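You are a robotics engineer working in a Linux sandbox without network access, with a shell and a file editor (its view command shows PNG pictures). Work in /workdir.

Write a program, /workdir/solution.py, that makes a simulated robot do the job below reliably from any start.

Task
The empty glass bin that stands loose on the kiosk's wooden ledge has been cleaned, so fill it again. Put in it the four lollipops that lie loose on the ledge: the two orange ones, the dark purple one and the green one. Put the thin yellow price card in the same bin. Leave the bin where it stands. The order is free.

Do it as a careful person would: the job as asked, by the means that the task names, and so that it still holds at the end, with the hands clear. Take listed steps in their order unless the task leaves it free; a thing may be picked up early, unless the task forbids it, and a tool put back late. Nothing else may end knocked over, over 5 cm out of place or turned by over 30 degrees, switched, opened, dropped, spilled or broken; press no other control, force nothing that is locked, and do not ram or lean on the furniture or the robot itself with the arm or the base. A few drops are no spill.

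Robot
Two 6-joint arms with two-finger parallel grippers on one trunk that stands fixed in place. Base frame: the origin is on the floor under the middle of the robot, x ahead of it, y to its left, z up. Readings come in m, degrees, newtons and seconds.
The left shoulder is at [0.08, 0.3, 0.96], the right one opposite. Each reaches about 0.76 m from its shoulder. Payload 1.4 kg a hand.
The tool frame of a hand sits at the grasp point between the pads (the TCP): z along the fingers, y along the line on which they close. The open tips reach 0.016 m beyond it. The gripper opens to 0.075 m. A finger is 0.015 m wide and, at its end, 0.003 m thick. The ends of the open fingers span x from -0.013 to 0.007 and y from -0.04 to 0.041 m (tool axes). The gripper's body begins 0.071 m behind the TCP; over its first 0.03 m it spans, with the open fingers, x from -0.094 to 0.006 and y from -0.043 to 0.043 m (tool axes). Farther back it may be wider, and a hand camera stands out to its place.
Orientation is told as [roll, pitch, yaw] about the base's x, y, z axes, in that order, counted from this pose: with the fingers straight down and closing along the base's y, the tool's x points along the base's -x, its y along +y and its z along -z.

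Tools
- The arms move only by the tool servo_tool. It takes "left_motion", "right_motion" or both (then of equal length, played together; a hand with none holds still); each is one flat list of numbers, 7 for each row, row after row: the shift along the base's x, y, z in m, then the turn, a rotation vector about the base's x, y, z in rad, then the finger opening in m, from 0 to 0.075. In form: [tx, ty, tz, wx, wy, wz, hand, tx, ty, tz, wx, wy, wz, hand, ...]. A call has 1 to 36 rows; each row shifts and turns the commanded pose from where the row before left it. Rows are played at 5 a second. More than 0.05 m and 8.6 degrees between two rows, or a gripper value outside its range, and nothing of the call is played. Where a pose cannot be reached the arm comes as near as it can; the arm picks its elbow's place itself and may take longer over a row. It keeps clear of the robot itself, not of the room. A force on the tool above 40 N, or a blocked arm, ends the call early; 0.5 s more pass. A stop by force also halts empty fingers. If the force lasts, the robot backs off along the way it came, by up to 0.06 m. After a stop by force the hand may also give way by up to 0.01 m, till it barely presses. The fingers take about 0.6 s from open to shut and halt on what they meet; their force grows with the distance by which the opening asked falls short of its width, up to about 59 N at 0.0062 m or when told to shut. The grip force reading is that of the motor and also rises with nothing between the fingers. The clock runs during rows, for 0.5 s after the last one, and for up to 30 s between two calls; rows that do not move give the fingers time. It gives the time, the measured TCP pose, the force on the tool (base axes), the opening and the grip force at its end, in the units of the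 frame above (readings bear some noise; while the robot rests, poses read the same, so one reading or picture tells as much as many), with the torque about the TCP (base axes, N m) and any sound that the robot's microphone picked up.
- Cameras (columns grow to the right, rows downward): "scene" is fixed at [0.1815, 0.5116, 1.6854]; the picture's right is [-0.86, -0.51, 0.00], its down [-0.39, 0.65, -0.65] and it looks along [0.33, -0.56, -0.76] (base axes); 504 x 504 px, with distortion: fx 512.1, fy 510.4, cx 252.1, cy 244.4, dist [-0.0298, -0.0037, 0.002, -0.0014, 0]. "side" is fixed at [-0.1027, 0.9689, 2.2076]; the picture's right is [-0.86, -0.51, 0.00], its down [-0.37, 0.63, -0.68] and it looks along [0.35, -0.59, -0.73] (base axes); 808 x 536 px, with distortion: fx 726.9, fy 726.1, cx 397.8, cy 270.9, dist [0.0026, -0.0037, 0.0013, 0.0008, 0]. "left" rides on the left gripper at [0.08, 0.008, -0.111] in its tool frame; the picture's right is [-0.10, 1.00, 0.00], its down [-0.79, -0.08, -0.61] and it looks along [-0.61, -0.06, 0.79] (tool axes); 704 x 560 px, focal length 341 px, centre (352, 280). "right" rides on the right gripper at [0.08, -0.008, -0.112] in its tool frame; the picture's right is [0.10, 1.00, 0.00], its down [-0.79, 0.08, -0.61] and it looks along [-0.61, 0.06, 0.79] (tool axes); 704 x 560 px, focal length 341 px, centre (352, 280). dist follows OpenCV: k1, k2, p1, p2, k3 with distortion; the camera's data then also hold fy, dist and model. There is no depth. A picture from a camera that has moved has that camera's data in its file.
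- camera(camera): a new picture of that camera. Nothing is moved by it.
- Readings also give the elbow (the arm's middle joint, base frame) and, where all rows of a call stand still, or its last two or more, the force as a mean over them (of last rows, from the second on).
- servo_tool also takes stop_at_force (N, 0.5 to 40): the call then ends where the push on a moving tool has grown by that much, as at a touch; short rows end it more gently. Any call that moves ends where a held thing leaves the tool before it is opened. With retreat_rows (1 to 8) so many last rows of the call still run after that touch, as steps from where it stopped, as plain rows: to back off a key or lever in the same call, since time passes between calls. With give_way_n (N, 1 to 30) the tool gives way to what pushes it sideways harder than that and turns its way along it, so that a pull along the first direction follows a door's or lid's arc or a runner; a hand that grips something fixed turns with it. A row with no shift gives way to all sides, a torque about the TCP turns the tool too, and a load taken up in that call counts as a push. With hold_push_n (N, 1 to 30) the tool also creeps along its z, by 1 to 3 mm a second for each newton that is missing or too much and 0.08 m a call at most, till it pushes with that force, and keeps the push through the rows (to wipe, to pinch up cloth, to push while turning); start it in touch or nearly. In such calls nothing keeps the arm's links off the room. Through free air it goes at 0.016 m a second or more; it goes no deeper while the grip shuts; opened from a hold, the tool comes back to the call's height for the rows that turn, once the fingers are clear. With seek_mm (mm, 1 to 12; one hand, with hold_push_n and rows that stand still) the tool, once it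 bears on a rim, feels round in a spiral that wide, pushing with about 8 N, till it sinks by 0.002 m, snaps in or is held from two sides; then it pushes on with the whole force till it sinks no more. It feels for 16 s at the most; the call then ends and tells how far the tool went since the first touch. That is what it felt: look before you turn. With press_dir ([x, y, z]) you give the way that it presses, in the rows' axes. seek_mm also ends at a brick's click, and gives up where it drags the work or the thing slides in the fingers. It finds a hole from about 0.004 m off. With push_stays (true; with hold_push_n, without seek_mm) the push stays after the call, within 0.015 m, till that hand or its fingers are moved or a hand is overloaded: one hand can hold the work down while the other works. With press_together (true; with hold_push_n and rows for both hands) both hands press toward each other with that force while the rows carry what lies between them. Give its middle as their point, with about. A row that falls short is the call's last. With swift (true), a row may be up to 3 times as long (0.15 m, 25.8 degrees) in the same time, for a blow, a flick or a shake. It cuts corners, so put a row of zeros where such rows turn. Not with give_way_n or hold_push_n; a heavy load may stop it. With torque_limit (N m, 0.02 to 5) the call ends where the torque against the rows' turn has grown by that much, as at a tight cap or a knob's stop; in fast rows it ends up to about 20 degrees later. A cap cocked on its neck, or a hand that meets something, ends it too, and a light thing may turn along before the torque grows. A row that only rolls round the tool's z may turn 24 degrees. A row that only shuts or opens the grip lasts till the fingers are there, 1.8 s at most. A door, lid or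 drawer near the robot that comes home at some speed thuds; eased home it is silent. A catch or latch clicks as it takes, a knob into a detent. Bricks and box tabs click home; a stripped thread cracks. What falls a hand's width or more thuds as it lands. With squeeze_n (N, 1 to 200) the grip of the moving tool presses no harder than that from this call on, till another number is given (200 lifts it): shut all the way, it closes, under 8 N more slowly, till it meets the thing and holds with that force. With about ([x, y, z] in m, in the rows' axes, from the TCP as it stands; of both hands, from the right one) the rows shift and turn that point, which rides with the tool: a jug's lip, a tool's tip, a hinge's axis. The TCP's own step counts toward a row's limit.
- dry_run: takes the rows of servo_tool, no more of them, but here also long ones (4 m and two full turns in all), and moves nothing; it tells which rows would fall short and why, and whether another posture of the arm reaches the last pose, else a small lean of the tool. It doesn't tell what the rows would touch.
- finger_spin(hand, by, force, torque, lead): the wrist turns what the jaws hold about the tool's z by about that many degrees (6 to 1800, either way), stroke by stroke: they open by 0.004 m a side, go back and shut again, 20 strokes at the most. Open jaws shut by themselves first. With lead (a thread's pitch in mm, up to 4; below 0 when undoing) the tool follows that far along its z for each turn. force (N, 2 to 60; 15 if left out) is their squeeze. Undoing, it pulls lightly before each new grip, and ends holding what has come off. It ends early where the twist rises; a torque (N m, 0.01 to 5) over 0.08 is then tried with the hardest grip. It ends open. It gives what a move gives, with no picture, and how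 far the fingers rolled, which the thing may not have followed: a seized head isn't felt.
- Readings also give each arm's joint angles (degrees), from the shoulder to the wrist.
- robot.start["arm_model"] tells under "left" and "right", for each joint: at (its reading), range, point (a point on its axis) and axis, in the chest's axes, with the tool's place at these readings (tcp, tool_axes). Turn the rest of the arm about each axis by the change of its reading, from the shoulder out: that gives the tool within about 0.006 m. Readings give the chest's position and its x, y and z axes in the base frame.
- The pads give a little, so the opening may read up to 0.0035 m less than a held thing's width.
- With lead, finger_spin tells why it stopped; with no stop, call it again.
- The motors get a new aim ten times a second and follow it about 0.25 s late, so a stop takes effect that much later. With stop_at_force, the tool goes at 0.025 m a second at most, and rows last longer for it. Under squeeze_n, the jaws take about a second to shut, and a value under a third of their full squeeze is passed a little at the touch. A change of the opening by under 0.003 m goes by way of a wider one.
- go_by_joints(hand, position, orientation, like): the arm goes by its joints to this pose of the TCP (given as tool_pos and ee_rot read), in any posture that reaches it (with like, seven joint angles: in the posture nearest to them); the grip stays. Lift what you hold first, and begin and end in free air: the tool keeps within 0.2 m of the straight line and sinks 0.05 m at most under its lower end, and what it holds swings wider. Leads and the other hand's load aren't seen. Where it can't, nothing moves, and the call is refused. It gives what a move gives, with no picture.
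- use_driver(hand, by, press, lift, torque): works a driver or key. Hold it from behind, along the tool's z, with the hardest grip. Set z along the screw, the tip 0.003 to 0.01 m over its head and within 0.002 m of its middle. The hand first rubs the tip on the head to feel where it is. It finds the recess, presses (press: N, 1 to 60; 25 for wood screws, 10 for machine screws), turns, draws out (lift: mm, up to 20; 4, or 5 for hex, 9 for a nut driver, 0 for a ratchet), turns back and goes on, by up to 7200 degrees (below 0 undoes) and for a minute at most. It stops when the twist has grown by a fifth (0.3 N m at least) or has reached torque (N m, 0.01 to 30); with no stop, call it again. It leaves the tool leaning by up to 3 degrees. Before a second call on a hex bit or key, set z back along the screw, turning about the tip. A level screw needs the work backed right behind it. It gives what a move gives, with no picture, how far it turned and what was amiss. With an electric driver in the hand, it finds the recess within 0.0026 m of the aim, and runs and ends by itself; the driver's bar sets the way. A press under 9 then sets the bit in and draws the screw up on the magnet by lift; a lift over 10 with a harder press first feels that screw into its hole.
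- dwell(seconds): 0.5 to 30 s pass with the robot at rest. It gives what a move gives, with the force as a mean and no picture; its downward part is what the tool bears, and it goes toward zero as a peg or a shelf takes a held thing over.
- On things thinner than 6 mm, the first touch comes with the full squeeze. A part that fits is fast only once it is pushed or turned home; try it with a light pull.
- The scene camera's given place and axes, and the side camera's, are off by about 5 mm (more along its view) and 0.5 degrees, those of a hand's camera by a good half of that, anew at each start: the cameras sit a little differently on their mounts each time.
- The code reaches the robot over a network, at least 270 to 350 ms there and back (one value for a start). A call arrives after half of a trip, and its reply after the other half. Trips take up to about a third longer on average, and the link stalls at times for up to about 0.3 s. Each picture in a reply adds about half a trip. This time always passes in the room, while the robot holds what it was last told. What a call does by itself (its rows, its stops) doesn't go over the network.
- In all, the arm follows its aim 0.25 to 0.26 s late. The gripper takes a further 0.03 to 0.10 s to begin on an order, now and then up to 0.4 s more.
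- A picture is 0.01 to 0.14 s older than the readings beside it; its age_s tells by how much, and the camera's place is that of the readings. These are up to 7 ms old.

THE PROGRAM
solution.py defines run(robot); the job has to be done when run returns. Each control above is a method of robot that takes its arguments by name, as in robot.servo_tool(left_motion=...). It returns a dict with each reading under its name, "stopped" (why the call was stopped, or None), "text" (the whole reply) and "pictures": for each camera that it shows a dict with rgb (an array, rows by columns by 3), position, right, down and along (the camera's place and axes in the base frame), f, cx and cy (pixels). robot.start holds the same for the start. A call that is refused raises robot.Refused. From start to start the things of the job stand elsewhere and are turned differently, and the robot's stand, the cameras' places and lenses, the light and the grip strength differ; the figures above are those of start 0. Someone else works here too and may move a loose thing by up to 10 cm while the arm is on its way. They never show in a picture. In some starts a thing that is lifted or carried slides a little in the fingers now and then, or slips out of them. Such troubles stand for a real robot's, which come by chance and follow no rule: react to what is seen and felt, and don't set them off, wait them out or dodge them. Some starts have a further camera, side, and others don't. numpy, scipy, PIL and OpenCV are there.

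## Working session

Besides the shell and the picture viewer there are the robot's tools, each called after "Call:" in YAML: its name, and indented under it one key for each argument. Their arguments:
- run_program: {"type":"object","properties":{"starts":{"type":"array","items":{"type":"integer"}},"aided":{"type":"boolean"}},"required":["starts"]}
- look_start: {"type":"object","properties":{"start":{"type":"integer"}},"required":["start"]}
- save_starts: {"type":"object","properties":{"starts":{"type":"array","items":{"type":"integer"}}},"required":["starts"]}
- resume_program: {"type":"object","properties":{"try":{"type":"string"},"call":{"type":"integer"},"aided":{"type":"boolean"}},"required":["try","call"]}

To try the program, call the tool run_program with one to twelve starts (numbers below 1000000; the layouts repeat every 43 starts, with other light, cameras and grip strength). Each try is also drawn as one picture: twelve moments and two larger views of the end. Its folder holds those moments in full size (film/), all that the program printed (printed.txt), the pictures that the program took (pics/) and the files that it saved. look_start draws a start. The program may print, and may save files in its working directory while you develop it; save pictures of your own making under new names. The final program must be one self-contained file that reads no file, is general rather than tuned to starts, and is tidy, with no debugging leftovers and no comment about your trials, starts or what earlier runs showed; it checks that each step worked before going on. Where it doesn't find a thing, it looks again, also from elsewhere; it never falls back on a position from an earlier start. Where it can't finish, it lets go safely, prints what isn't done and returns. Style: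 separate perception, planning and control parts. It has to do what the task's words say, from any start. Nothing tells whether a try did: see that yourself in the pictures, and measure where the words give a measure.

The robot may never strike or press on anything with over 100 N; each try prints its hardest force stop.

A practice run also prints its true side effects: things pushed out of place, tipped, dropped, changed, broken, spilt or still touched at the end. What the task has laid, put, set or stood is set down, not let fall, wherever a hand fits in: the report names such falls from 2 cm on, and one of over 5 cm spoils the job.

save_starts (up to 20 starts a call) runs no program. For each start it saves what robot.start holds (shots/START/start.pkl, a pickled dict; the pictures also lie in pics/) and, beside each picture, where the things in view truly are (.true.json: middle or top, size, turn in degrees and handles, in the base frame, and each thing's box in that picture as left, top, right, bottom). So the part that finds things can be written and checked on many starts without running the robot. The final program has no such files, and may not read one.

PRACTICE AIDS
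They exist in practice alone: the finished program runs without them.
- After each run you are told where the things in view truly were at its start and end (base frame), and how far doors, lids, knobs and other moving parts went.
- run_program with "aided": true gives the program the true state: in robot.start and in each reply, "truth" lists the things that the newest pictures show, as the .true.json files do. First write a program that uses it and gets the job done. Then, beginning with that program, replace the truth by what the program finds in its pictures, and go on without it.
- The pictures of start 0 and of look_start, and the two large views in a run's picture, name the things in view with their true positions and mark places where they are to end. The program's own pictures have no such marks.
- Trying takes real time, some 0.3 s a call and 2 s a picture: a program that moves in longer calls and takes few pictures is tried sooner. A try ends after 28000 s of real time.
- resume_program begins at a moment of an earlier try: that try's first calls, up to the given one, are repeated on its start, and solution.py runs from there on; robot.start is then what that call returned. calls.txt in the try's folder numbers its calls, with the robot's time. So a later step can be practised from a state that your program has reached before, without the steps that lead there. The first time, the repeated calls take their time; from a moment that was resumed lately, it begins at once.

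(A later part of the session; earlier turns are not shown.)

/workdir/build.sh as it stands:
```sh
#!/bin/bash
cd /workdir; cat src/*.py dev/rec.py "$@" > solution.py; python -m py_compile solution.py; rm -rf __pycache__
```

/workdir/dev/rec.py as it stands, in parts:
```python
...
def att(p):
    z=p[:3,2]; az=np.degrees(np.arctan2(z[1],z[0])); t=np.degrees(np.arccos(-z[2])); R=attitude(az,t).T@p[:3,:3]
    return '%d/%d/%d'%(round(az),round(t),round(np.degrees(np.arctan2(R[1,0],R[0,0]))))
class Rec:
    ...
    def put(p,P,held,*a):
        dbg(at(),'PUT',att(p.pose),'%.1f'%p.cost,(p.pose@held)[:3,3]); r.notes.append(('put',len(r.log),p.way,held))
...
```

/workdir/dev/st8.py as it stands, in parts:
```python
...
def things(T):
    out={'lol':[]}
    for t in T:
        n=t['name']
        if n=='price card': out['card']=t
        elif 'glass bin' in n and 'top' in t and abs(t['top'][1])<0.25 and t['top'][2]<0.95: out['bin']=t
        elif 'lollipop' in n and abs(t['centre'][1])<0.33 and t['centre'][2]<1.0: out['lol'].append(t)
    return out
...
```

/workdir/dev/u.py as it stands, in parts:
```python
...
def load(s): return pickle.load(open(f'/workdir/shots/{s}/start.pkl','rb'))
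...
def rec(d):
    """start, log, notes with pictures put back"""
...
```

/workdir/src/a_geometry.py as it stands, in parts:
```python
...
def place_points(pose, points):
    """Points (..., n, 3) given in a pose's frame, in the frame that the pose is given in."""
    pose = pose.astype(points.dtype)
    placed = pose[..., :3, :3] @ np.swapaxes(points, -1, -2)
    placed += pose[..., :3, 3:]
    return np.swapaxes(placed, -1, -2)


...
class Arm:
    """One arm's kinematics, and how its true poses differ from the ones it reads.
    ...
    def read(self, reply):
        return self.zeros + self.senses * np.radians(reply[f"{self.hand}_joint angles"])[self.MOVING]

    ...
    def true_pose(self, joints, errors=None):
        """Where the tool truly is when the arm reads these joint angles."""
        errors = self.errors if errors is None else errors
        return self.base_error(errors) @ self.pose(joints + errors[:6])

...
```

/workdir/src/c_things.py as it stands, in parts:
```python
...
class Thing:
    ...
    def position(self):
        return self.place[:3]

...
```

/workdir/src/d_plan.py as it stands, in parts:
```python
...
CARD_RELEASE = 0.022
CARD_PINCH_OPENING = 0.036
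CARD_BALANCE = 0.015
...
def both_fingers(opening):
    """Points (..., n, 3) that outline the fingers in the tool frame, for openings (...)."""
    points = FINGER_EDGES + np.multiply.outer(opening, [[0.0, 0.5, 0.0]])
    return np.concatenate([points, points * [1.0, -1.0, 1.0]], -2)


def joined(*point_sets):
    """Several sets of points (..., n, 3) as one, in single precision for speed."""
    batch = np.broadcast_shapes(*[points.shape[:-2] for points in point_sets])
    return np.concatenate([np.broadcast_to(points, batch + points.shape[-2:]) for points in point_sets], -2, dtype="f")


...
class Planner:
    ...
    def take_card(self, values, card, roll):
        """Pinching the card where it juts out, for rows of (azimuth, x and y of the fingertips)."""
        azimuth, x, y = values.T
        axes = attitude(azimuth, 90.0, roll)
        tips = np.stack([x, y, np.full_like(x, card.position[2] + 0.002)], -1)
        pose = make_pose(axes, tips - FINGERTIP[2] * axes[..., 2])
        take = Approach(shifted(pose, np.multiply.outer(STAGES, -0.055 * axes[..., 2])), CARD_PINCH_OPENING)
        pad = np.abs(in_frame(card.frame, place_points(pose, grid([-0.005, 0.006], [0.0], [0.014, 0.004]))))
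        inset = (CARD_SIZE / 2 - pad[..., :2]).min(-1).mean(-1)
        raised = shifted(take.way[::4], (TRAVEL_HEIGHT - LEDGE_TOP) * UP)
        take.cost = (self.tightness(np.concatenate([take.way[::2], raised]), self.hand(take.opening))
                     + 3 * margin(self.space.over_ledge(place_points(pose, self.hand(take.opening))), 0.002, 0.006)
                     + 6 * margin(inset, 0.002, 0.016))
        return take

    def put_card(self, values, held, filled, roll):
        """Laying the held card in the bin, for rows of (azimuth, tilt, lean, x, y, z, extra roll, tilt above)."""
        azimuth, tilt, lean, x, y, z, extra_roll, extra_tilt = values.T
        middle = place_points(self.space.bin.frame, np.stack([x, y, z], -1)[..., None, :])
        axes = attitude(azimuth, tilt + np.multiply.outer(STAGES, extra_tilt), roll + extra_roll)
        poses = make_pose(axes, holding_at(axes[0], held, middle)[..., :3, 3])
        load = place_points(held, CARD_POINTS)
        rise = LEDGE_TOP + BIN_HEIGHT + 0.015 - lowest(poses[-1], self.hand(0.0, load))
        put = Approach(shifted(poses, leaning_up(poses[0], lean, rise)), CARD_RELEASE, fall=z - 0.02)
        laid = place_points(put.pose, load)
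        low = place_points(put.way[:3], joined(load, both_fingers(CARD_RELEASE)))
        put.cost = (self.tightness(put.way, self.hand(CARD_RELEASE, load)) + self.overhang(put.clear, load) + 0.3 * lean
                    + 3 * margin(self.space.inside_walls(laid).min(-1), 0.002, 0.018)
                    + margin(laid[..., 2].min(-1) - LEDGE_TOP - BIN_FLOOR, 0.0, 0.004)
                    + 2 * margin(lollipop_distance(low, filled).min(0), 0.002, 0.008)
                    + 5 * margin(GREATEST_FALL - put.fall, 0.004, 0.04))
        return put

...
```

```bash
cd /workdir; cat src/c_things.py; cat dev/rec.py dev/p10.py dev/p9.py dev/st8.py dev/t16.py
```

```text
# ======================================================================================
# Perception: the things on the ledge
# ======================================================================================

LEDGE_TOP = 0.93
LEDGE_DEPTH = 0.189
LEDGE_THICKNESS = 0.018
LEDGE_FREE_LENGTH = 0.61
HEAD_RADIUS = 0.0145
STICK_LENGTH = 0.0855
STICK_SLOPE = 0.145
STICK_AXIS = turn(1, STICK_SLOPE)[:, 0]
BIN_OUTER = np.array([0.160, 0.120])
BIN_WALL = 0.005
BIN_HEIGHT = 0.065
BIN_FLOOR = 0.004
CARD_SIZE = np.array([0.100, 0.070])
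GRIPPER_PATCH = np.s_[440:540, 260:440]
BIN_AREA = np.array([[0.42, -0.25], [0.78, 0.25]])


def ramp(values, zero, one):
    return np.clip((values - zero) / (one - zero), 0.0, 1.0)


def thin_lines(image):
    """What stands out from its surroundings as a thin line."""
    disc = cv2.getStructuringElement(cv2.MORPH_ELLIPSE, (17, 17))
    return cv2.morphologyEx(image, cv2.MORPH_TOPHAT, disc)


def colour_cues(rgb):
    """For each pixel, from 0 to 1, how much it looks like each material."""
    smooth = cv2.GaussianBlur(rgb.astype(np.float32), (0, 0), 0.6)
    grey = np.median(smooth[GRIPPER_PATCH], axis=(0, 1)) + 5
    light = np.log(smooth * (grey.mean() / grey) + 10)
    red, yellow = light[..., 0] - light[..., 1], light[..., 1] - light[..., 2]
    wood = red > min(0.55, np.percentile(red, 95))
    bright = light[..., 1] - np.percentile(light[..., 1][wood], 80)
    detail = np.linalg.norm(cv2.morphologyEx(light, cv2.MORPH_GRADIENT, np.ones((5, 5))), axis=-1)
    green = ramp(red, 0.05, -0.1) * ramp(yellow, 0.1, 0.3) * ramp(bright, 0.0, 0.4)
    warm = ramp(red, -0.1, 0.05) * ramp(yellow - red, 0.5, 0.25) * ramp(bright + np.maximum(red, 0), -0.3, 0.1)
    cues = {
        "wrapper": np.maximum(green, warm),
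        "blue": ramp(red + yellow, -0.15, -0.4),
        "print": ramp(detail, 0.15, 0.5),
        "stick": ramp(thin_lines(ramp(yellow - 0.6 * np.maximum(red, 0), -0.2, 0.7)), 0.08, 0.45),
        "glass": ramp(thin_lines(-red), 0.03, 0.3) * ramp(red, 0.25, 0.0),
        "card": ramp(bright, 0.3, 0.9) * ramp(np.abs(red), 0.5, 0.15) * ramp(yellow, 0.8, 0.5),
    }
    cues["paper"] = ramp(cues["card"], 0.6, 0.9)
    cues = {name: cv2.GaussianBlur(cue.astype(np.float32), (0, 0), 1.0) for name, cue in cues.items()}
    return {**cues, "light": light}


def read_cue(view, cue, points):
    """A cue's values at points (..., 3), and their weights: none where hidden, more where near."""
    pixels, depth = view.project(points)
    return sample(view.cues[cue], pixels), view.sees(pixels) * np.minimum(0.25 / depth, 1.5) ** 2


def read_contrast(view, points, across, full):
    """How much the colour changes from one side of the points to the other, with weights."""
    (one, weights), (other, too) = (read_cue(view, "light", points + side * across) for side in (1, -1))
    return np.minimum(np.linalg.norm(one - other, axis=-1) / full, 1.0), np.minimum(weights, too)


def weighted_mean(readings):
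    """The mean over several views' (values, weights) and their last axis; little seen counts less."""
    total = sum((values * weights).mean(-1) for values, weights in readings)
    return total / np.maximum(sum(weights.mean(-1) for _, weights in readings), 0.35)


def frame_of(places):
    """Poses for places given as (x, y, z, yaw)."""
    return make_pose(turn(2, places[..., 3]), places[..., :3])


def outline(size, height, count=10):
    """Points round a level rectangle, side after side."""
    side_by_side = grid([-0.5, 0.5], (np.arange(count) + 0.5) / count - 0.5)
    flat = np.vstack([side_by_side, side_by_side[:, ::-1]]) * size
    return np.column_stack([flat, np.full(len(flat), height)])


@dataclass
class Shape:
    """How a kind of thing looks: cues expected (weight above 0) or not at points in its own frame."""
    name: str
    height: float
    half_turns: int
    least_certainty: float
    layers: list

    def score(self, views, frames):
        total = 0.0
        for cue, weight, points in self.layers:
            spots = place_points(frames, points)
            total = total + weight * weighted_mean([read_cue(view, cue, spots) for view in views])
        return total

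    def certainty(self, views, frame):
        return self.score(views, frame)

    def overlap(self, one, other):
        return np.linalg.norm(one.position - other.position) < 0.06


class BinShape(Shape):
    """The glass bin, which shows by its edges."""

    RIM = outline(BIN_OUTER - BIN_WALL, BIN_HEIGHT - 0.001)

    def __init__(self):
        super().__init__("bin", 0.0, 1, 0.38, [
            ("glass", 0.6, self.RIM), ("glass", 0.2, outline(BIN_OUTER - BIN_WALL, 0.002)),
            ("glass", 0.2, grid(*np.outer(BIN_OUTER - BIN_WALL, [-0.5, 0.5]), np.linspace(0.01, 0.055, 5)))])

    def certainty(self, views, frame):
        """High only if the rim shows on all sides."""
        rim = place_points(frame, self.RIM).reshape(4, -1, 3)
        return np.sort(weighted_mean([read_cue(view, "glass", rim) for view in views]))[:3].mean()


class CardShape(Shape):
    """A card lying flat: pale within its outline and not outside it."""

    def __init__(self):
        super().__init__("card", 0.001, 1, 0.65, [
            ("card", side, np.vstack([outline(CARD_SIZE - side * gap, 0.0) for gap in (0.002, 0.007, 0.012)]))
            for side in (1, -1)])

    def certainty(self, views, frame):
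        """High only if all sides show, with room for views that disagree by some millimetres."""
        within, without = (place_points(frame, outline(CARD_SIZE + gap, 0.0)).reshape(4, -1, 3) for gap in (-0.014, 0.014))
        sides = [weighted_mean([read_cue(view, "card", band) for view in views]) for band in (within, without)]
        return np.sort(sides[0] - sides[1])[:3].mean()


class LollipopShape(Shape):
    """A lollipop, with its frame in the middle of its head and its stick toward x, sloping down."""

    DISC = np.vstack([radius * heading(np.arange(8) * np.pi / 4) for radius in (0.005, 0.010)])
    RING = heading(np.arange(24) * np.pi / 12)[:, :2]

    def __init__(self, stick_slope):
        self.sloping = make_pose(turn(1, stick_slope), np.zeros(3))
        self.stick = np.outer(np.linspace(0.032, 0.082, 14), self.sloping[:3, 0])
        super().__init__("lollipop", HEAD_RADIUS, 2, 0.42, [
            ("print", 0.4, self.DISC), ("print", -0.3, 0.025 * heading(np.linspace(0.8, 5.5, 14))),
            ("stick", 0.6, self.stick), ("stick", -0.5, np.vstack([self.stick + [0, y, 0] for y in (-0.01, 0.01)]))])

    def readings(self, views, frames):
        """For each view: the ball's outline, the colours within it, the stick and what lies beside that."""
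        middle, stick = frames[..., None, :3, 3], place_points(frames, self.stick)
        for view in views:
            across = unit(np.cross(middle - view.position, UP))
            ring = self.RING @ np.concatenate([across, unit(np.cross(across, middle - view.position))], -2)
            aside = 0.007 * unit(np.cross(stick - view.position, stick - middle))
            yield (read_contrast(view, middle + HEAD_RADIUS * ring, 0.0015 * ring, 0.6),
                   read_cue(view, "wrapper", middle + 0.009 * ring), read_cue(view, "stick", stick),
                   read_cue(view, "stick", np.concatenate([stick + aside, stick - aside], -2)))

    def score(self, views, frames):
        rim, wrapper, stick, beside = map(weighted_mean, zip(*self.readings(views, frames)))
        return rim + 0.3 * wrapper + 0.6 * stick - 0.3 * beside

    def certainty(self, views, frame):
        """High only with an outline all round, a wrapper's colours within it and a stick that stands out."""
        rims, *others = zip(*self.readings(views, frame))
        wrapper, stick, beside = map(weighted_mean, others)
        arcs = weighted_mean([(values.reshape(6, 4), weights.reshape(6, 4)) for values, weights in rims])
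        return np.sqrt(np.sort(arcs)[:3].mean() * max(stick - beside, 0.0) * wrapper)

    def overlap(self, one, other):
        first, second = (place_points(thing.frame, thing.shape.stick)[:, :2] for thing in (one, other))
        shared = np.mean(np.linalg.norm(first[:, None] - second, axis=-1).min(1) < 0.004)
        return shared > 0.4 or np.linalg.norm(one.position - other.position) < 0.024


BIN = BinShape()
CARD = CardShape()
CARD_IN_BIN = Shape("card", 0.03, 2, 0.72, [
    ("paper", 1.0, grid(np.linspace(-0.04, 0.04, 9), np.linspace(-0.02, 0.02, 5), [0.0]) @ turn(0, 1.0))])
LOLLIPOP = LollipopShape(STICK_SLOPE)
PILED_LOLLIPOPS = [LOLLIPOP, LollipopShape(-0.1), LollipopShape(-0.35)]


@dataclass(eq=False)
class Thing:
    shape: Shape
    place: np.ndarray
    certainty: float

    @property
    def position(self):
        return self.place[:3]

    @property
    def frame(self):
        return frame_of(self.place)


def climb(score, start, steps):
    """The values near `start` with the best score; a step of 0 holds a value."""
    moves = grid(*[[0.0, -step, step] if step else [0.0] for step in steps])
    best, scale = np.array(start, float), 1.0
    for _ in range(30):
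        scores = score(best + scale * moves)
        best = best + scale * moves[scores.argmax()]
        scale = scale if scores.argmax() else scale / 2
        if scale < 0.1:
            break
    return best


def refine(shape, views, place, free_height=False):
    steps = [0.003, 0.003, 0.003 * free_height, 0.05]
    place = climb(lambda places: shape.score(views, frame_of(places)), place, steps)
    return Thing(shape, place, float(shape.certainty(views, frame_of(place))))


def likely_places(shape, views, area, floor, count):
    """The places in an area where a shape's template best fits the views, seen from above."""
    cell, reach = 0.003, 40
    xs, ys = (np.arange(low - reach * cell, high + reach * cell, cell) for low, high in area.T)
    yaws = np.radians(np.arange(0, 180 * shape.half_turns, 5))
    fits = np.zeros((len(yaws), len(xs), len(ys)), np.float32)
    for cue, weight, points in shape.layers:
        plane = grid(xs, ys, [floor + shape.height + points[:, 2].mean()])[:, None]
        plan = weighted_mean([read_cue(view, cue, plane) for view in views]).reshape(len(xs), len(ys))
        plan = cv2.GaussianBlur(plan.astype(np.float32), (0, 0), 0.6)
        for fit, yaw in zip(fits, yaws):
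            kernel = np.zeros((2 * reach + 1,) * 2, np.float32)
            cells = np.rint(points @ turn(2, yaw).T / cell).astype(int) + reach
            np.add.at(kernel, (cells[:, 0], cells[:, 1]), weight / len(points))
            fit += cv2.filter2D(plan, -1, kernel)
    peaks = fits == maximum_filter(fits, (9, 7, 7), mode="wrap")
    cells = np.argwhere(peaks[:, reach:-reach, reach:-reach]) + [0, reach, reach]
    turned, i, j = cells[np.argsort(-fits[tuple(cells.T)])[:4 * count]].T
    places = np.column_stack([xs[i], ys[j], np.full(len(i), floor + shape.height), yaws[turned]])
    nearby = grid(*[[0.0, -0.003, 0.003]] * 2, [0.0], [0.0, -0.05, 0.05])
    scores = shape.score(views, frame_of(places[:, None] + nearby)).max(1)
    return places[np.argsort(-scores)[:count]]


def distinct(things):
    """The things that are certain enough, the clearest first, and each only once."""
    kept = []
    for thing in sorted(things, key=lambda thing: -thing.certainty):
        if thing.certainty > thing.shape.least_certainty and not any(thing.shape.overlap(thing, other) for other in kept):
            kept.append(thing)
    return kept


def find(shape, views, area, floor=LEDGE_TOP, free_height=False, tries=6):
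    """The things of a shape that the views show in an area."""
    return distinct(refine(shape, views, place, free_height) for place in likely_places(shape, views, area, floor, tries))


@dataclass
class Ledge:
    """The ledge's front edge (x) and the side of the carton that ends its free part on the right (y)."""
    front: float
    right_end: float

    @property
    def area(self):
        return np.array([self.front, self.right_end]) + [[-0.003, 0.0], [LEDGE_DEPTH + 0.003, LEDGE_FREE_LENGTH]]


def level_on(bin_, views):
    """The small shift and turn after which the bin stands upright on a ledge at LEDGE_TOP."""
    def leaning(values):
        return make_pose(turn(0, values[..., 4]) @ turn(1, values[..., 5]) @ turn(2, values[..., 3]), values[..., :3])

    best = climb(lambda values: BIN.score(views, leaning(values)), [*bin_.place, 0, 0], [0.001] * 3 + [0.01] * 3)
    return frame_of(np.array([best[0], best[1], LEDGE_TOP, best[3]])) @ np.linalg.inv(leaning(best))


def find_front_edge(views):
    """The x and yaw of the ledge's front, from its three long edges and the plain wood between them."""
    lines = [(0.0, 0.0, 1.0), (0.0, -LEDGE_THICKNESS, 1.0), (LEDGE_DEPTH, 0.0, 1.0),
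             (0.0, -LEDGE_THICKNESS / 2, -1.0), (0.008, 0.0, -1.0), (LEDGE_DEPTH - 0.008, 0.0, -1.0)]

    def score(values):
        frames = make_pose(turn(2, values[:, 1]), values[:, :1] * [1.0, 0.0, 0.0] + LEDGE_TOP * UP)
        total = 0.0
        for behind, height, weight in lines:
            points = place_points(frames, grid([behind], np.linspace(-0.24, 0.24, 33), [height]))
            total = total + weight * weighted_mean([read_contrast(
                view, points, 0.0012 * unit(np.cross(points - view.position, [0, 1, 0])), 0.25) for view in views])
        return total

    guesses = grid(np.arange(0.40, 0.62, 0.002), np.radians(np.arange(-3.0, 3.1, 1.0)))
    return climb(score, guesses[score(guesses).argmax()], [0.001, 0.008])


def find_right_end(views, front):
    """The y of the blue carton's side."""
    ys = np.arange(-0.10, -0.42, -0.002)
    faces = grid(ys, front + np.linspace(0.03, 0.15, 13), LEDGE_TOP + np.linspace(0.015, 0.03, 4))
    faces = faces[:, [1, 0, 2]].reshape(len(ys), -1, 3)
    blue = weighted_mean([read_cue(view, "blue", faces) for view in views])
    return ys[np.argmax(blue > 0.5 * blue.max())]


def square_up(arms, views, change):
    """Moves the frame of the true poses by a small change."""
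    for arm in arms.values():
        arm.levelling = change @ arm.levelling
    for view in views:
        view.locate()


def measure_ledge(arms, views, bin_):
    """Squares the true poses with the ledge and measures it."""
    square_up(arms, views, level_on(bin_, views))
    front, yaw = find_front_edge(views)
    square_up(arms, views, frame_of(np.array([front, 0, 0, 0])) @ np.linalg.inv(frame_of(np.array([front, 0, 0, yaw]))))
    return Ledge(front, find_right_end(views, front))


import pickle, time, traceback
np.set_printoptions(linewidth=200, suppress=True, precision=3)
LOGF=open('dbg.txt','w')
def dbg(*a): print(*a,file=LOGF,flush=True)
def att(p):
    z=p[:3,2]; az=np.degrees(np.arctan2(z[1],z[0])); t=np.degrees(np.arccos(-z[2])); R=attitude(az,t).T@p[:3,:3]
    return '%d/%d/%d'%(round(az),round(t),round(np.degrees(np.arctan2(R[1,0],R[0,0]))))
class Rec:
    """development recorder"""
    def __init__(s,robot): s.r=robot; s.start=robot.start; s.Refused=robot.Refused; s.log=[]; s.notes=[]; s.pics=0
    def __getattr__(s,name):
        def call(**kw):
            r=getattr(s.r,name)(**kw)
            c=dict(r); c['pictures']={k:{a:b for a,b in p.items() if a!='rgb'} for k,p in r.get('pictures',{}).items()}
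            s.pics+=len(c['pictures'])
            if r.get('stopped'): dbg('  STOPPED',len(s.log)+1,r['stopped'])
            s.log.append((name,kw,c)); return r
        return call
    def save(s):
        st=dict(s.start); st['pictures']={k:{a:b for a,b in p.items() if a!='rgb'} for k,p in st['pictures'].items()}
        pickle.dump((st,s.log,s.notes),open('rec.pkl','wb'))
def spy(owner,name,tell,before=None):
    f=owner[name] if isinstance(owner,dict) else getattr(owner,name)
    def g(*a,**k):
        if before: before(*a,**k)
        r=f(*a,**k); tell(r,*a,**k); return r
    if isinstance(owner,dict): owner[name]=g
    else: setattr(owner,name,g)
def tr(r):
    """truth of the things of the job"""
    out=[]
    for t in r.get('truth',[]):
        n=t['name']; c=t.get('centre',t.get('top'))
        if n=='price card' or ('lollipop' in n and abs(c[1])<0.36 and c[2]<1.15): out.append('%s(%d %d %d %d)'%(n[0],*np.round(np.array(c)*1e3),t.get('yaw',0)))
    return ' '.join(out)
def run(robot):
    r=Rec(robot); G=globals(); depth=[0]
    at=lambda: '[c%d p%d]'%(len(r.log),r.pics)
    _print=print
    def loud(*a,**k):
        _print(*a,**k)
        if 'file' not in k: dbg(at(),'PRINT',*a)
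    G['print']=loud
    def f0(*a,**k): depth[0]+=1; f0.all=[]
    def f1(res,shape,views,*a,**k):
        depth[0]-=1; rest=[t.certainty for t in f0.all if not any(shape.overlap(t,o) for o in res)]
        (len(a)<2 or shape is BIN) and dbg(at(),'find',shape.name+('-in' if len(a)>1 else ''),len(views),*['%s %.2f;'%(t.place,t.certainty) for t in res],'next %.2f'%max(rest,default=0))
    spy(G,'find',f1,f0)
    spy(G,'refine',lambda t,shape,views,place,*a,**k: f0.all.append(t) if depth[0] else dbg(at(),'refine',shape.name,len(views),t.place,'d',((t.place-place)*[1e3,1e3,1e3,57.3]).round(1),'%.2f'%t.certainty))
    spy(Job,'note_contents',lambda x,j,vs: dbg(at(),'contents',['%.2f'%t.certainty for t in j.filled],j.lollipops_in,j.card_in))
    spy(Calibration,'solve',lambda s,*a: dbg(at(),'calib %.2f'%s))
    def lev(l,arms,views,b):
        dbg(at(),l); r.notes.append(('cal',{h:(a.errors,a.levelling) for h,a in arms.items()},(l.front,l.right_end),[v.wobble for v in views]))
    spy(G,'measure_ledge',lev)
    def en(res,hand,way):
        e=step_between(way[0],hand.pose); dbg(at(),'entered',(e[:3]*1e3).round(1),np.degrees(e[3:]).round(1),'F',hand.reply[hand.name+'_contact_force'],'lows',[round(1e3*(n[4][2,3]-n[3][2,3])) for n in r.notes[en.k:] if n[0]=='move'])
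    def en0(*a): en.k=len(r.notes)
    spy(Hand,'enter',en,en0)
    spy(Hand,'grip',lambda w,hand,*a,**k: dbg(at(),'grip',hand.name,w,hand.reply[hand.name+'_grip_force']))
    spy(Hand,'release',lambda w,hand,*a,**k: dbg(at(),'release',hand.name,hand.opening))
    spy(Hand,'play',lambda w,hand,steps,**k: 'hold_push_n' in k and dbg(at(),'rub',(np.sum(steps,0)*np.r_[[1e3]*3,[57.3]*3]).round(0),(hand.pose[:3,3]*1e3).round(1),att(hand.pose),hand.reply[hand.name+'_contact_force']))
    spy(Hand,'ease_off',lambda w,hand,sl: dbg(at(),'ease_off',(sl*np.r_[[1e3]*3,[57.3]*3]).round(0),(hand.pose[:3,3]*1e3).round(1),att(hand.pose)))
    two=lambda tag: lambda p,P,t,*a: dbg(at(),tag,P.arm.hand,t.place,att(p[0].pose),'%.1f'%p[0].cost,'o%.3f'%p[0].opening,att(p[1].pose),'%.1f'%p[1].cost,p[0].pose[:3,3],p[1].pose[:3,3])
    spy(Planner,'lollipop_to_bin',two('PLAN')); spy(Planner,'card_to_edge',two('DRAG')); spy(Planner,'card_to_bin',two('CARD'))
    def put(p,P,held,*a):
        dbg(at(),'PUT',att(p.pose),'%.1f'%p.cost,(p.pose@held)[:3,3]); r.notes.append(('put',len(r.log),p.way,held))
    spy(Planner,'lollipop_into_bin',put); spy(Planner,'card_into_bin',put)
    def ro(res,P,start,goal,opening,load):
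        q=joint_path(P.arm,P.arm.joints_for(np.concatenate([start[None],np.reshape(res,(-1,4,4))])),0.008); pts=place_points(P.arm.true_pose(q),P.hand(opening,load))
        room=P.space.room(pts); k=room.argmin()
        if room[k]<0.008 and 1<k<len(q)-2: dbg(at(),'tight route %.1f'%(room[k]*1e3),k,len(q),att(start),att(goal))
    spy(Planner,'route',ro)
    spy(Hand,'move',lambda res,hand,poses,*a,**k: r.notes.append(('move',len(r.log),hand.name,np.reshape(poses,(-1,4,4))[-1],hand.pose)))
    if 'more_spies' in G: more_spies(r,at)
    try: main(r)
    finally:
        r.save(); dbg('cpu %.0f'%time.process_time())
from st8 import *
import os
for d in sys.argv[1:]:
    cf=f'/tmp/cp_{d}.pkl'
    st,log,notes,arms,space,V=state(d,not os.path.exists(cf)); L=open(f'/workdir/runs/{d}/dbg.txt').read().split('\n')
    k=[i for i,l in enumerate(L) if ' CARD ' in l][0]; card=Thing(CARD,np.array([float(x) for x in re.search(r'right \[(.*?)\]',L[k])[1].split()]),1)
    if not os.path.exists(cf):
        e=[int(re.search(r' p(\d+)\]',l)[1]) for l in L[:k] if 'contents' in l][-1]; n=12 if any(('p%d]'%e) in l and 'find bin 12' in l for l in L) else 2
        j=Job.__new__(Job); j.space=space; j.lollipops_in=0; j.card_in=False; j.note_contents(V[e-n:e])
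        pickle.dump([(PILED_LOLLIPOPS.index(t.shape),t.place) for t in j.filled],open(cf,'wb'))
    filled=[Thing(PILED_LOLLIPOPS[i],p,1) for i,p in pickle.load(open(cf,'rb'))]
    P=Planner(arms['right'],space); t0=time.time(); t,p=P.card_to_bin(card,filled); t0=time.time()-t0; held=np.linalg.inv(t.pose)@card.frame; ld=place_points(held,CARD_POINTS); laid=place_points(p.pose,ld); sp=space
    print(d,att(t.pose),'%.1f'%t.cost,'|',att(p.pose),'%.1f'%p.cost,'z %.0f low %.0f incl %.0f room %.0f walls %.0f slack %.0f'%(1e3*(laid[:,2].mean()-0.93),1e3*(laid[:,2].min()-0.93),np.degrees(np.arccos(abs(p.pose[2,1]))),1e3*sp.room(place_points(p.way,P.hand(CARD_RELEASE,ld))).min(),1e3*sp.inside_walls(laid).min(),np.degrees(arms['right'].slack(p.way).min())),'lol',(1e3*lollipop_distance(place_points(p.way[:3],ld),filled)).round(),'%.0fs'%t0,flush=True)
exec(open('p1.py').read().split("if __name__")[0])
import os
if os.environ.get('X'): exec(os.environ['X'])
for s in map(int,sys.argv[1:]):
    arms,ledge,b,L,card=layout(s); sp=Space(ledge,b); filled=[]
    cf=f'/tmp/fill_{s}.pkl'
    if os.path.exists(cf): filled=[Thing(LOLLIPOP,p,1) for p in pickle.load(open(cf,'rb'))]; L=[]
    while L:
        l=min(L,key=lambda l:l.position[0]); L.remove(l); h='left' if l.position[1]>b.position[1] else 'right'
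        r=Planner(arms[h],sp).lollipop_to_bin(l,L,filled)
        f=r[1].pose@np.linalg.inv(r[0].pose)@l.frame; filled.append(Thing(LOLLIPOP,np.r_[f[:2,3],0.9485,np.arctan2(f[1,0],f[0,0])],1))
    pickle.dump([t.place for t in filled],open(cf,'wb'))
    for k in range(4):
        if card.position[0]<ledge.front+CARD_BALANCE+0.006: break
        P={h:Planner(arms[h],sp).card_to_edge(card) for h in HANDS}; h=min(P,key=lambda h:P[h][0].cost); d,u=P[h]
        card.place[:2]+=(u.pose-d.pose)[:2,3]
    P=Planner(arms[h],sp); t,p=P.card_to_bin(card,filled); held=np.linalg.inv(t.pose)@card.frame; ld=place_points(held,CARD_POINTS); laid=place_points(p.pose,ld)
    print(s,'%.2f'%ledge.front,h[0],'yaw %4.0f'%np.degrees(card.place[3]),att(t.pose),'%.1f'%t.cost,'|',att(p.pose),'%.1f'%p.cost,'z %.0f low %.0f incl %.0f room %.0f walls %.0f lol %.0f slack %.0f'%(1e3*(laid[:,2].mean()-0.93),1e3*(laid[:,2].min()-0.93),np.degrees(np.arccos(abs(p.pose[2,1]))),1e3*sp.room(place_points(p.way,P.hand(CARD_RELEASE,ld))).min(),1e3*sp.inside_walls(laid).min(),1e3*lollipop_distance(laid,filled),np.degrees(arms[h].slack(p.way).min())),flush=True)
from u import *
import time,re
src(); globals().update({k:v for k,v in vars(sys.modules["__main__"]).items() if not k.startswith("__")})
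np.set_printoptions(linewidth=200,suppress=True,precision=3)
exec(open('p1.py').read().split('def att')[1].split("if __name__")[0].join(['def att','']))
def things(T):
    out={'lol':[]}
    for t in T:
        n=t['name']
        if n=='price card': out['card']=t
        elif 'glass bin' in n and 'top' in t and abs(t['top'][1])<0.25 and t['top'][2]<0.95: out['bin']=t
        elif 'lollipop' in n and abs(t['centre'][1])<0.33 and t['centre'][2]<1.0: out['lol'].append(t)
    return out
def head(t): return np.array([*(np.array(t['centre'])-0.0352*heading(np.radians(t['yaw'])))[:2],t['centre'][2]+0.0055,np.radians(t['yaw'])])
def state(d,pics=True):
    st,log,notes=rec(d) if pics else pickle.load(open(f'/workdir/runs/{d}/rec.pkl','rb'))
    cal=[n for n in notes if n[0]=='cal'][-1]; arms={h:Arm(st,h) for h in HANDS}
    for h,a in arms.items(): a.errors,a.levelling=cal[1][h]
    b=[l for l in open(f'/workdir/runs/{d}/dbg.txt') if re.search(r'find bin \d+ \[',l)][0]
    b=np.array([float(x) for x in re.search(r'find bin \d+ \[(.*?)\]',b).group(1).split()]); b[2]=0.93
    V=[]; last=st
    if pics:
      for i,(n,kw,r) in enumerate(log):
        for c,p in r['pictures'].items():
            if c in HANDS:
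                v=View(p,arms[c],last[c+'_opening']); v.call=i+1; v.truth=things(r.get('truth',[])); V.append(v)
                if len(V)<=len(cal[3]): v.wobble=cal[3][len(V)-1]; v.locate()
        if n!='camera': last=r
    return st,log,notes,arms,Space(Ledge(*cal[2]),Thing(BIN,b,1)),V
from st8 import *
d,a,b,h=sys.argv[1],int(sys.argv[2]),int(sys.argv[3]),sys.argv[4]
st,log,notes=pickle.load(open(f'/workdir/runs/{d}/rec.pkl','rb'))
cal=[n for n in notes if n[0]=='cal'][-1]; arm=Arm(st,h); arm.errors,arm.levelling=cal[1][h]
for c in range(a,b+1):
    n,kw,r=log[c-1]; T=things(r.get('truth',[])); s=''
    if n!='camera': p=arm.true_pose(arm.read(r)); s='t%.0f %s %s o%.1f F%s'%(r['time_s'],(p[:3,3]*1e3).round(),att(p),r[h+'_opening']*1e3,np.round(r[h+'_contact_force']))
    key=sys.argv[5]
    if key=='card': o=[(np.array(T['card']['centre'])*1e3).round(),T['card']['yaw']] if 'card' in T else ''
    else: o=[('%d %d %d %d'%(*(np.array(t['centre'])*1e3),t['yaw'])) for t in T['lol']]
    print(c,s or n,o,('bin %d %d %d'%(*(np.array(T['bin']['top'][:2])*1e3),T['bin']['yaw'])) if 'bin' in T else '')
```

```bash
cd /workdir; python - <<'E'
import sys; sys.path.insert(0,'dev')
s=open('src/c_things.py').read()
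s=s.replace('@dataclass\nclass Shape:','@dataclass(eq=False)\nclass Shape:')
open('src/c_things.py','w').write(s)
E
rm -f /tmp/cp_*.pkl; ls runs | grep -E '^02[34]'; cd dev; export OMP_NUM_THREADS=1; (timeout 560 python p10.py $(ls ../runs | grep -E '^024' | head -6) > /tmp/a.txt 2>&1 &) ; timeout 560 python p10.py $(ls ../runs | grep -E '^024' | tail -6) > /tmp/b.txt 2>&1; sleep 10; cat /tmp/a.txt /tmp/b.txt
```

```text
023_start114
023_start137
023_start141
024_start134
024_start135
024_start138
024_start145
024_start147
024_start151
024_start153
024_start154
024_start155
024_start160
024_start162
024_start163
024_start134 -20/90/-90 4.8 | 6/50/-82 4.5 z 57 low 21 incl 41 room 14 walls 14 slack 19 lol [ 6. 12. 20.] 6s
024_start135 -29/90/90 5.1 | 38/50/50 1.8 z 46 low 13 incl 54 room 14 walls 18 slack 15 lol [ 7. 20. 33.] 6s
024_start138 -21/90/-90 0.5 | -6/58/-54 4.0 z 56 low 13 incl 47 room 13 walls 14 slack 17 lol [ 8. 16. 26.] 5s
024_start145 -20/90/-90 5.7 | 69/56/-72 3.7 z 54 low 17 incl 38 room 12 walls 14 slack 15 lol [ 7. 15. 27.] 5s
024_start147 -23/90/-90 2.6 | 74/56/-59 4.2 z 55 low 13 incl 45 room 14 walls 15 slack 22 lol [ 5. 11. 27.] 4s
024_start151 -25/90/-90 0.1 | 61/53/-74 3.1 z 52 low 13 incl 39 room 14 walls 15 slack 20 lol [ 7. 10. 17.] 5s
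024_start153 -23/90/-90 8.8 | -20/60/-63 4.7 z 55 low 16 incl 39 room 12 walls 11 slack 18 lol [ 6.  9. 16.] 6s
024_start154 -34/90/90 2.3 | 40/48/50 2.1 z 48 low 17 incl 55 room 15 walls 15 slack 36 lol [ 7. 11. 17.] 6s
024_start155 -33/90/90 2.6 | 31/60/50 3.8 z 54 low 16 incl 48 room 13 walls 13 slack 16 lol [ 6. 11. 20.] 5s
024_start160 43/90/90 2.9 | 34/51/82 3.3 z 54 low 16 incl 40 room 14 walls 17 slack 35 lol [ 7. 15. 27.] 5s
024_start162 -4/90/-90 5.7 | 11/61/-57 3.4 z 54 low 13 incl 43 room 14 walls 16 slack 20 lol [ 6. 13. 24.] 4s
024_start163 -24/90/-90 6.4 | 67/53/-64 2.4 z 50 low 8 incl 44 room 16 walls 16 slack 17 lol [ 7. 16. 28.] 5s
```

```bash
cd /workdir/dev; cat > t21.py <<'E'
from st8 import *
import glob,os
for d in sorted(os.path.basename(x) for p in sys.argv[1:] for x in glob.glob(f'/workdir/runs/{p}*')):
    try: st,log,notes=pickle.load(open(f'/workdir/runs/{d}/rec.pkl','rb'))
    except Exception as e: continue
    cal=[n for n in notes if n[0]=='cal']
    if not cal: continue
    cal=cal[-1]
    for i,(n,kw,r) in enumerate(log):
        if kw.get('squeeze_n')==200:
            h='left' if 'left_motion' in kw else 'right'; arm=Arm(st,h); arm.errors,arm.levelling=cal[1][h]
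            out=[]
            for j in (i-2,i-1,i,i+1,i+2,i+3):
                if j>=len(log) or log[j][0]=='camera': continue
                rr=log[j][2]; p=arm.true_pose(arm.read(rr)); T=things(rr.get('truth',[]))
                tip=place_points(p,np.array([[0,0,0.012]]))[0]
                out.append('[%d %.1f|%s]'%((tip[0]-cal[2][0])*1e3,(tip[2]-0.93)*1e3,'%.1f'%((T['card']['centre'][2]-0.93)*1e3) if 'card' in T else '-'))
            print(d,i+1,att(arm.true_pose(arm.read(r))),'o%.1f'%(r[h+'_opening']*1e3),*out)
E
OMP_NUM_THREADS=1 python t21.py 01 02; cat mkres.py
```

```text
017_start46 192 -36/90/90 o0.0 [-19 5.3|1.0] [-13 4.3|1.0] [-13 -0.1|3.0] [-13 56.7|60.0] [-14 53.8|57.0]
017_start65 223 -26/90/-90 o0.4 [-21 6.2|1.0] [-13 4.0|1.0] [-13 2.7|4.0] [-13 52.1|53.0] [-13 54.7|56.0]
017_start69 199 -33/90/90 o0.1 [-17 4.0|1.0] [-11 2.6|1.0] [-10 0.1|1.0] [-10 54.0|54.0] [-11 52.9|54.0]
017_start74 194 -35/90/90 o0.3 [-19 8.0|1.0] [-12 4.7|1.0] [-11 4.9|9.0] [-12 52.3|55.0] [-12 54.7|58.0]
017_start94 334 42/90/90 o0.2 [-12 0.3|1.0] [-11 1.9|1.0] [-11 2.2|4.0] [-10 52.2|53.0] [-11 54.1|55.0]
017_start98 279 -32/90/90 o0.6 [-12 5.4|1.0] [-13 1.7|1.0] [-13 0.7|5.0] [-13 54.4|57.0] [-12 53.7|57.0]
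023_start114 352 -37/90/90 o0.3 [-16 3.6|1.0] [-10 4.1|1.0] [-9 3.4|4.0] [-11 52.6|51.0] [-11 52.6|52.0]
023_start137 250 -39/90/90 o0.3 [-11 4.9|1.0] [-10 3.8|1.0] [-10 2.4|5.0] [-11 53.7|54.0] [-11 53.7|55.0]
023_start141 299 -33/90/90 o0.3 [-12 4.6|1.0] [-14 1.7|1.0] [-14 2.0|4.0] [-13 53.8|54.0] [-13 53.8|55.0]
024_start134 262 -23/90/-90 o0.1 [-17 7.5|1.0] [-10 2.8|1.0] [-9 3.2|4.0] [-8 50.3|51.0] [-8 50.3|52.0]
024_start134 344 -27/90/-90 o0.5 [-17 5.0|1.0] [-8 1.3|1.0] [-8 0.7|2.0] [-7 54.3|55.0] [-7 54.3|55.0]
024_start135 272 -30/90/90 o0.0 [-9 2.6|1.0] [-11 2.0|1.0] [-11 2.2|2.0] [-9 54.1|54.0] [-9 54.1|54.0]
024_start138 286 -24/90/-90 o0.5 [-11 1.3|1.0] [-14 3.2|1.0] [-14 4.6|8.0] [-13 51.8|55.0] [-13 51.8|55.0]
024_start138 469 -25/90/-90 o0.1 [-12 0.4|1.0] [-11 2.9|1.0] [-10 2.3|6.0] [-10 50.7|54.0] [-10 50.7|54.0]
024_start145 277 -30/90/90 o0.0 [-10 5.7|10.0] [-10 2.3|-927.0] [-10 1.2|-929.0] [-10 54.1|-929.0] [-10 54.1|-929.0]
024_start147 261 -23/90/-90 o0.1 [-18 2.8|1.0] [-11 4.0|1.0] [-10 3.5|5.0] [-11 51.8|52.0] [-11 51.8|52.0]
024_start151 320 -35/90/90 o0.2 [-14 -0.2|1.0] [-13 2.7|1.0] [-13 4.2|5.0] [-12 53.6|54.0] [-12 53.6|55.0]
024_start153 260 -23/90/-90 o0.3 [-18 5.0|1.0] [-10 3.5|1.0] [-9 2.0|6.0] [-9 53.2|56.0] [-9 53.2|56.0]
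024_start153 345 -24/90/-90 o0.1 [-8 3.1|1.0] [-11 1.7|1.0] [-11 2.9|6.0] [-10 51.5|54.0] [-10 51.5|54.0]
024_start154 279 -36/90/90 o0.4 [-18 4.7|1.0] [-11 2.2|1.0] [-11 1.8|5.0] [-10 53.1|55.0] [-10 52.8|55.0]
024_start155 333 -33/90/90 o0.3 [-18 4.2|1.0] [-12 3.3|1.0] [-12 1.0|2.0] [-11 54.3|55.0] [-11 54.3|55.0]
024_start160 315 -33/90/91 o0.8 [-14 0.1|1.0] [-13 5.1|1.0] [-13 5.8|8.0] [-13 51.0|53.0] [-13 51.6|53.0]
024_start162 305 -5/90/-90 o0.0 [-17 6.5|1.0] [-9 2.0|1.0] [-8 2.7|4.0] [-9 51.4|53.0] [-9 51.4|53.0]
024_start163 275 -36/90/90 o0.3 [-10 -0.8|1.0] [-9 4.1|1.0] [-9 4.1|4.0] [-9 53.8|53.0] [-9 53.8|53.0]
"""usage: mkres.py run experiment.py : solution.py that restores the calibration of that run (or 'raw')"""
import pickle,sys,base64,subprocess,re
if sys.argv[1]=='raw':
    st=pickle.load(open('/workdir/shots/8/start.pkl','rb')); cal=None; b=None
    st['pictures']={k:{a:b for a,b in p.items() if a!='rgb'} for k,p in st['pictures'].items()}
else:
    st,log,notes=pickle.load(open(f'/workdir/runs/{sys.argv[1]}/rec.pkl','rb'))
    cal=[n for n in notes if n[0]=='cal'][-1][1:3]
    b=[l for l in open(f'/workdir/runs/{sys.argv[1]}/dbg.txt') if re.search(r'find bin \d+ \[',l)][0]
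    b=[float(x) for x in re.search(r'find bin \d+ \[(.*?)\]',b).group(1).split()]
st={k:v for k,v in st.items() if k not in('truth','text')}
blob=base64.b64encode(pickle.dumps((st,cal,b))).decode()
open('/tmp/res.py','w').write(f'''
import base64
def restored(robot):
    st,cal,b=pickle.loads(base64.b64decode("{blob}"))
    now=robot.start; robot.start=st; job=Job(robot)
    for h in job.hands:
        h.reply=now; h.asked_opening=float(np.clip(now[h.name+"_opening"],0,0.075))
        if cal: h.arm.errors,h.arm.levelling=cal[0][h.name]
    if cal: job.space=Space(Ledge(*cal[1]),Thing(BIN,np.array([b[0],b[1],0.93,b[3]]),1))
    return job
def true_card(r):
    t=[t for t in r['truth'] if t['name']=='price card']
    return np.r_[np.array(t[0]['centre'])*1e3,t[0]['yaw']] if t else np.full(4,np.nan)
''')
subprocess.run(['/workdir/build.sh','/tmp/res.py','/workdir/dev/'+sys.argv[2]])
```

```bash
cd /workdir/dev; OMP_NUM_THREADS=1 python t16.py 024_start145 258 279 right card; grep -n -E 'CARD|DRAG|Ledge|entered|find card' ../runs/024_start145/dbg.txt | tail -12; ls ../runs/024_start145 ../runs/024_start145/film
```

```text
258 t688 [ 523. -177.  944.] -3/27/-1 o0.1 F[-8. -5.  2.] [array([ 522., -182.,  931.]), -90.0] bin 610 22 87
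259 t690 [ 523. -171.  944.] -3/28/-1 o0.1 F[-6. -5.  4.] [array([ 522., -177.,  931.]), -90.0] bin 610 22 87
260 t692 [ 522. -167.  944.] -3/27/-1 o0.1 F[ 1. -3.  5.] [array([ 522., -173.,  931.]), -90.0] bin 610 22 87
261 t694 [ 521. -165.  944.] -3/27/0 o0.1 F[ 1. -3.  6.] [array([ 521., -171.,  931.]), -90.0] bin 610 22 87
262 t697 [ 519. -162.  944.] -1/26/2 o0.1 F[ 2. -2.  7.] [array([ 519., -168.,  931.]), -90.0] bin 610 22 87
263 t699 [ 517. -162.  944.] -1/26/2 o0.1 F[-1. -3.  4.] [array([ 518., -167.,  931.]), -90.0] bin 610 22 87
264 t701 [ 519. -164.  945.] -1/28/2 o0.1 F[7. 3. 7.] [array([ 518., -166.,  931.]), -90.0] bin 610 22 87
265 t703 [ 517. -165.  957.] -1/27/2 o0.1 F[-4. -1. -2.] [array([ 518., -166.,  931.]), -90.0] bin 610 22 87
266 t705 [ 518. -165. 1022.] -3/25/0 o0.1 F[-6. -1. -4.] [array([ 518., -166.,  931.]), -90.0] bin 610 22 87
267 t709 [ 476. -197. 1042.] -5/16/90 o74.8 F[4. 1. 3.] [array([ 518., -166.,  931.]), -90.0] bin 610 22 87
268 t711 [ 476. -197. 1042.] -5/16/90 o74.8 F[4. 2. 2.] [array([ 518., -166.,  931.]), -90.0] bin 610 22 87
269 camera [array([ 518., -166.,  931.]), -90.0] bin 610 22 87
270 t718 [ 454. -152. 1047.] 26/16/-88 o74.8 F[ 2. -1.  1.] [array([ 518., -166.,  931.]), -90.0] bin 610 22 87
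271 t720 [ 454. -152. 1046.] 26/16/-88 o74.8 F[-1. -1.  0.] [array([ 518., -166.,  931.]), -90.0] bin 610 22 87
272 camera [array([ 518., -166.,  931.]), -90.0] bin 610 22 87
273 t736 [ 421. -110.  931.] -30/90/90 o29.8 F[-1. -0.  2.] [array([ 518., -166.,  931.]), -90.0] bin 610 22 87
274 t738 [ 462. -132.  937.] -30/90/90 o29.8 F[-2. -2. -1.] [array([ 518., -166.,  931.]), -90.0] bin 610 22 87
275 t740 [ 469. -137.  936.] -30/90/91 o29.8 F[-3. -1.  1.] [array([ 510., -167.,  940.]), -91.0] bin 610 22 87
276 t741 [ 469. -137.  932.] -30/90/90 o29.8 F[1. 1. 1.] [array([ 473., -245.,    3.]), -81.0] bin 610 22 87
277 t743 [ 469. -137.  931.] -30/90/90 o0.0 F[-1. -0.  1.] [array([ 473., -244.,    1.]), -81.0] bin 610 22 87
278 t745 [ 469. -138.  984.] -30/90/90 o0.0 F[ 0.  0. -3.] [array([ 473., -244.,    1.]), -81.0] bin 610 22 87
279 t747 [ 469. -138.  984.] -30/90/90 o0.0 F[ 1.  1. -2.] [array([ 473., -244.,    1.]), -81.0] bin 610 22 87
68:[c228 p54] DRAG right [ 0.536 -0.183  0.931  1.577] 6/26/0 0.6 o0.000 6/26/0 0.1 [ 0.545 -0.183  0.948] [ 0.514 -0.182  0.948]
69:[c231 p54] entered [-0.3  0.4  0.8] [ 0.2  0.2 -0.1] F [8.5, 3.2, 3.0] lows [0, 1]
79:[c250 p57] find card 2 [ 0.511 -0.189  0.931  1.571] 0.95; next -0.00
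80:[c250 p57] DRAG right [ 0.511 -0.189  0.931  1.571] -2/26/0 1.1 o0.000 -2/26/0 0.0 [ 0.522 -0.188  0.948] [ 0.516 -0.165  0.948]
81:[c253 p57] entered [ 0.1 -0.3 -0.8] [ 0.2  0.2 -0.2] F [9.0, 3.8, 3.1] lows [-4, -1]
92:[c272 p60] find card 2 [ 0.509 -0.167  0.931  1.571] 0.96; next 0.00
93:[c272 p60] CARD right [ 0.509 -0.167  0.931  1.571] -30/90/90 7.5 o0.030 27/42/51 2.5 [ 0.469 -0.137  0.933] [0.565 0.017 1.004]
94:[c276 p60] entered [ 0.3  0.4 -0.7] [-0.1  0.2  0.2] F [1.1, 1.2, 1.2] lows [4, 3, -1]
99:[c286 p62] entered [-0.2  0.6 -0.2] [ 0.1  0.1 -0.1] F [2.4, 1.6, 1.5] lows [3, 0]
107:[c332 p76] find card 12 next 0.53
111:[c370 p88] find card 12 next 0.57
115:[c408 p100] find card 12 next 0.56
../runs/024_start145:
calls.txt
dbg.txt
film
film.png
pics
printed.txt
rec.pkl
solution.py

../runs/024_start145/film:
00_0s.png
01_28s.png
02_66s.png
03_93s.png
04_145s.png
05_245s.png
06_317s.png
07_458s.png
08_576s.png
09_711s.png
10_993s.png
11_1091s.png
```

```bash
cd /workdir; cat dev/ed.py; python - <<'E'
import sys; sys.path.insert(0,'dev')
s=open('src/d_plan.py').read()
s=s.replace('CARD_PINCH_OPENING = 0.036','CARD_PINCH_OPENING = 0.042').replace('card.position[2] + 0.002)], -1)','card.position[2] + 0.001)], -1)')
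s=s.replace('low = place_points(put.way[:3], joined(load, both_fingers(CARD_RELEASE)))','low = place_points(put.way[1:4], joined(load, both_fingers(CARD_RELEASE)))')
open('src/d_plan.py','w').write(s)
E
cd dev; export OMP_NUM_THREADS=1; (timeout 560 python p10.py $(ls ../runs | grep -E '^024' | head -6) > /tmp/a.txt 2>&1 &) ; timeout 560 python p10.py $(ls ../runs | grep -E '^024' | tail -6) > /tmp/b.txt 2>&1; sleep 10; cat /tmp/a.txt /tmp/b.txt; grep -h -E 'PUT|PRINT' ../runs/024_start134/dbg.txt
```

```text
def sub(s,a,b):
    assert s.count(a)==1,(s.count(a),a); return s.replace(a,b)
def between(s,a,b,new):
    i=s.index(a); j=s.index(b,i); return s[:i]+new+s[j:]
class F:
    def __init__(s,p): s.p='/workdir/'+p; s.s=open(s.p).read()
    def sub(s,a,b): s.s=sub(s.s,a,b); return s
    def between(s,a,b,n): s.s=between(s.s,a,b,n); return s
    def save(s): open(s.p,'w').write(s.s)
024_start134 -23/90/-90 4.6 | 10/55/-53 3.4 z 54 low 8 incl 49 room 15 walls 17 slack 31 lol [ 1.  7. 21.] 6s
024_start135 -30/90/90 5.3 | 26/49/51 1.2 z 41 low 10 incl 54 room 14 walls 18 slack 14 lol [-1.  9. 21.] 6s
024_start138 -21/90/-90 0.8 | -5/58/-50 2.9 z 52 low 7 incl 49 room 14 walls 14 slack 15 lol [ 2. 13. 29.] 6s
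024_start145 -20/90/-90 5.7 | 66/48/-76 2.6 z 47 low 8 incl 44 room 14 walls 14 slack 10 lol [-2.  7. 20.] 6s
024_start147 -23/90/-90 2.5 | 68/56/-50 2.8 z 51 low 8 incl 51 room 15 walls 16 slack 32 lol [ 0.  7. 25.] 6s
024_start151 -26/90/-90 0.1 | 59/50/-70 2.4 z 48 low 7 incl 44 room 13 walls 18 slack 12 lol [-1.  8. 24.] 6s
024_start153 -24/90/-90 8.9 | -22/54/-64 3.1 z 50 low 8 incl 44 room 13 walls 13 slack 16 lol [ 1.  6. 15.] 7s
024_start154 -37/90/90 2.3 | 37/47/50 1.0 z 40 low 11 incl 56 room 15 walls 17 slack 26 lol [-1.  7. 19.] 6s
024_start155 -33/90/90 2.6 | 24/57/50 3.1 z 51 low 13 incl 50 room 12 walls 13 slack 13 lol [ 3.  8. 16.] 6s
024_start160 -34/90/90 0.4 | 33/58/50 3.8 z 55 low 15 incl 50 room 14 walls 15 slack 40 lol [-7.  6. 32.] 6s
024_start162 -8/90/-90 5.6 | 13/59/-51 2.9 z 52 low 7 incl 48 room 14 walls 17 slack 22 lol [-2. 11. 28.] 6s
024_start163 -25/90/-90 6.3 | 59/48/-75 2.1 z 48 low 7 incl 44 room 15 walls 16 slack 13 lol [-1.  8. 20.] 6s
[c110 p31] PUT -59/40/35 3.7 [0.606 0.034 0.955]
[c142 p37] PUT -36/35/-25 5.2 [0.571 0.015 0.96 ]
[c178 p43] PUT -14/39/3 6.8 [0.583 0.029 0.958]
[c209 p49] PUT -45/37/43 9.2 [0.606 0.052 0.966]
[c265 p58] PUT 70/60/-50 4.4 [0.577 0.007 0.981]
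[c273 p59] PRINT Trying again: the hand didn't get low enough in the bin.
[c273 p59] PUT 70/60/-50 4.4 [0.577 0.007 0.981]
[c281 p60] PRINT Trying again: the hand didn't get low enough in the bin.
[c281 p60] PUT 70/60/-50 4.4 [0.577 0.007 0.981]
[c289 p61] PRINT Trying again: the hand didn't get low enough in the bin.
[c295 p61] PRINT Setback: the way into the bin is blocked.
[c347 p76] PUT 23/37/-83 3.9 [0.581 0.01  0.981]
[c403 p91] PRINT The lollipops and the card are in the bin.
```

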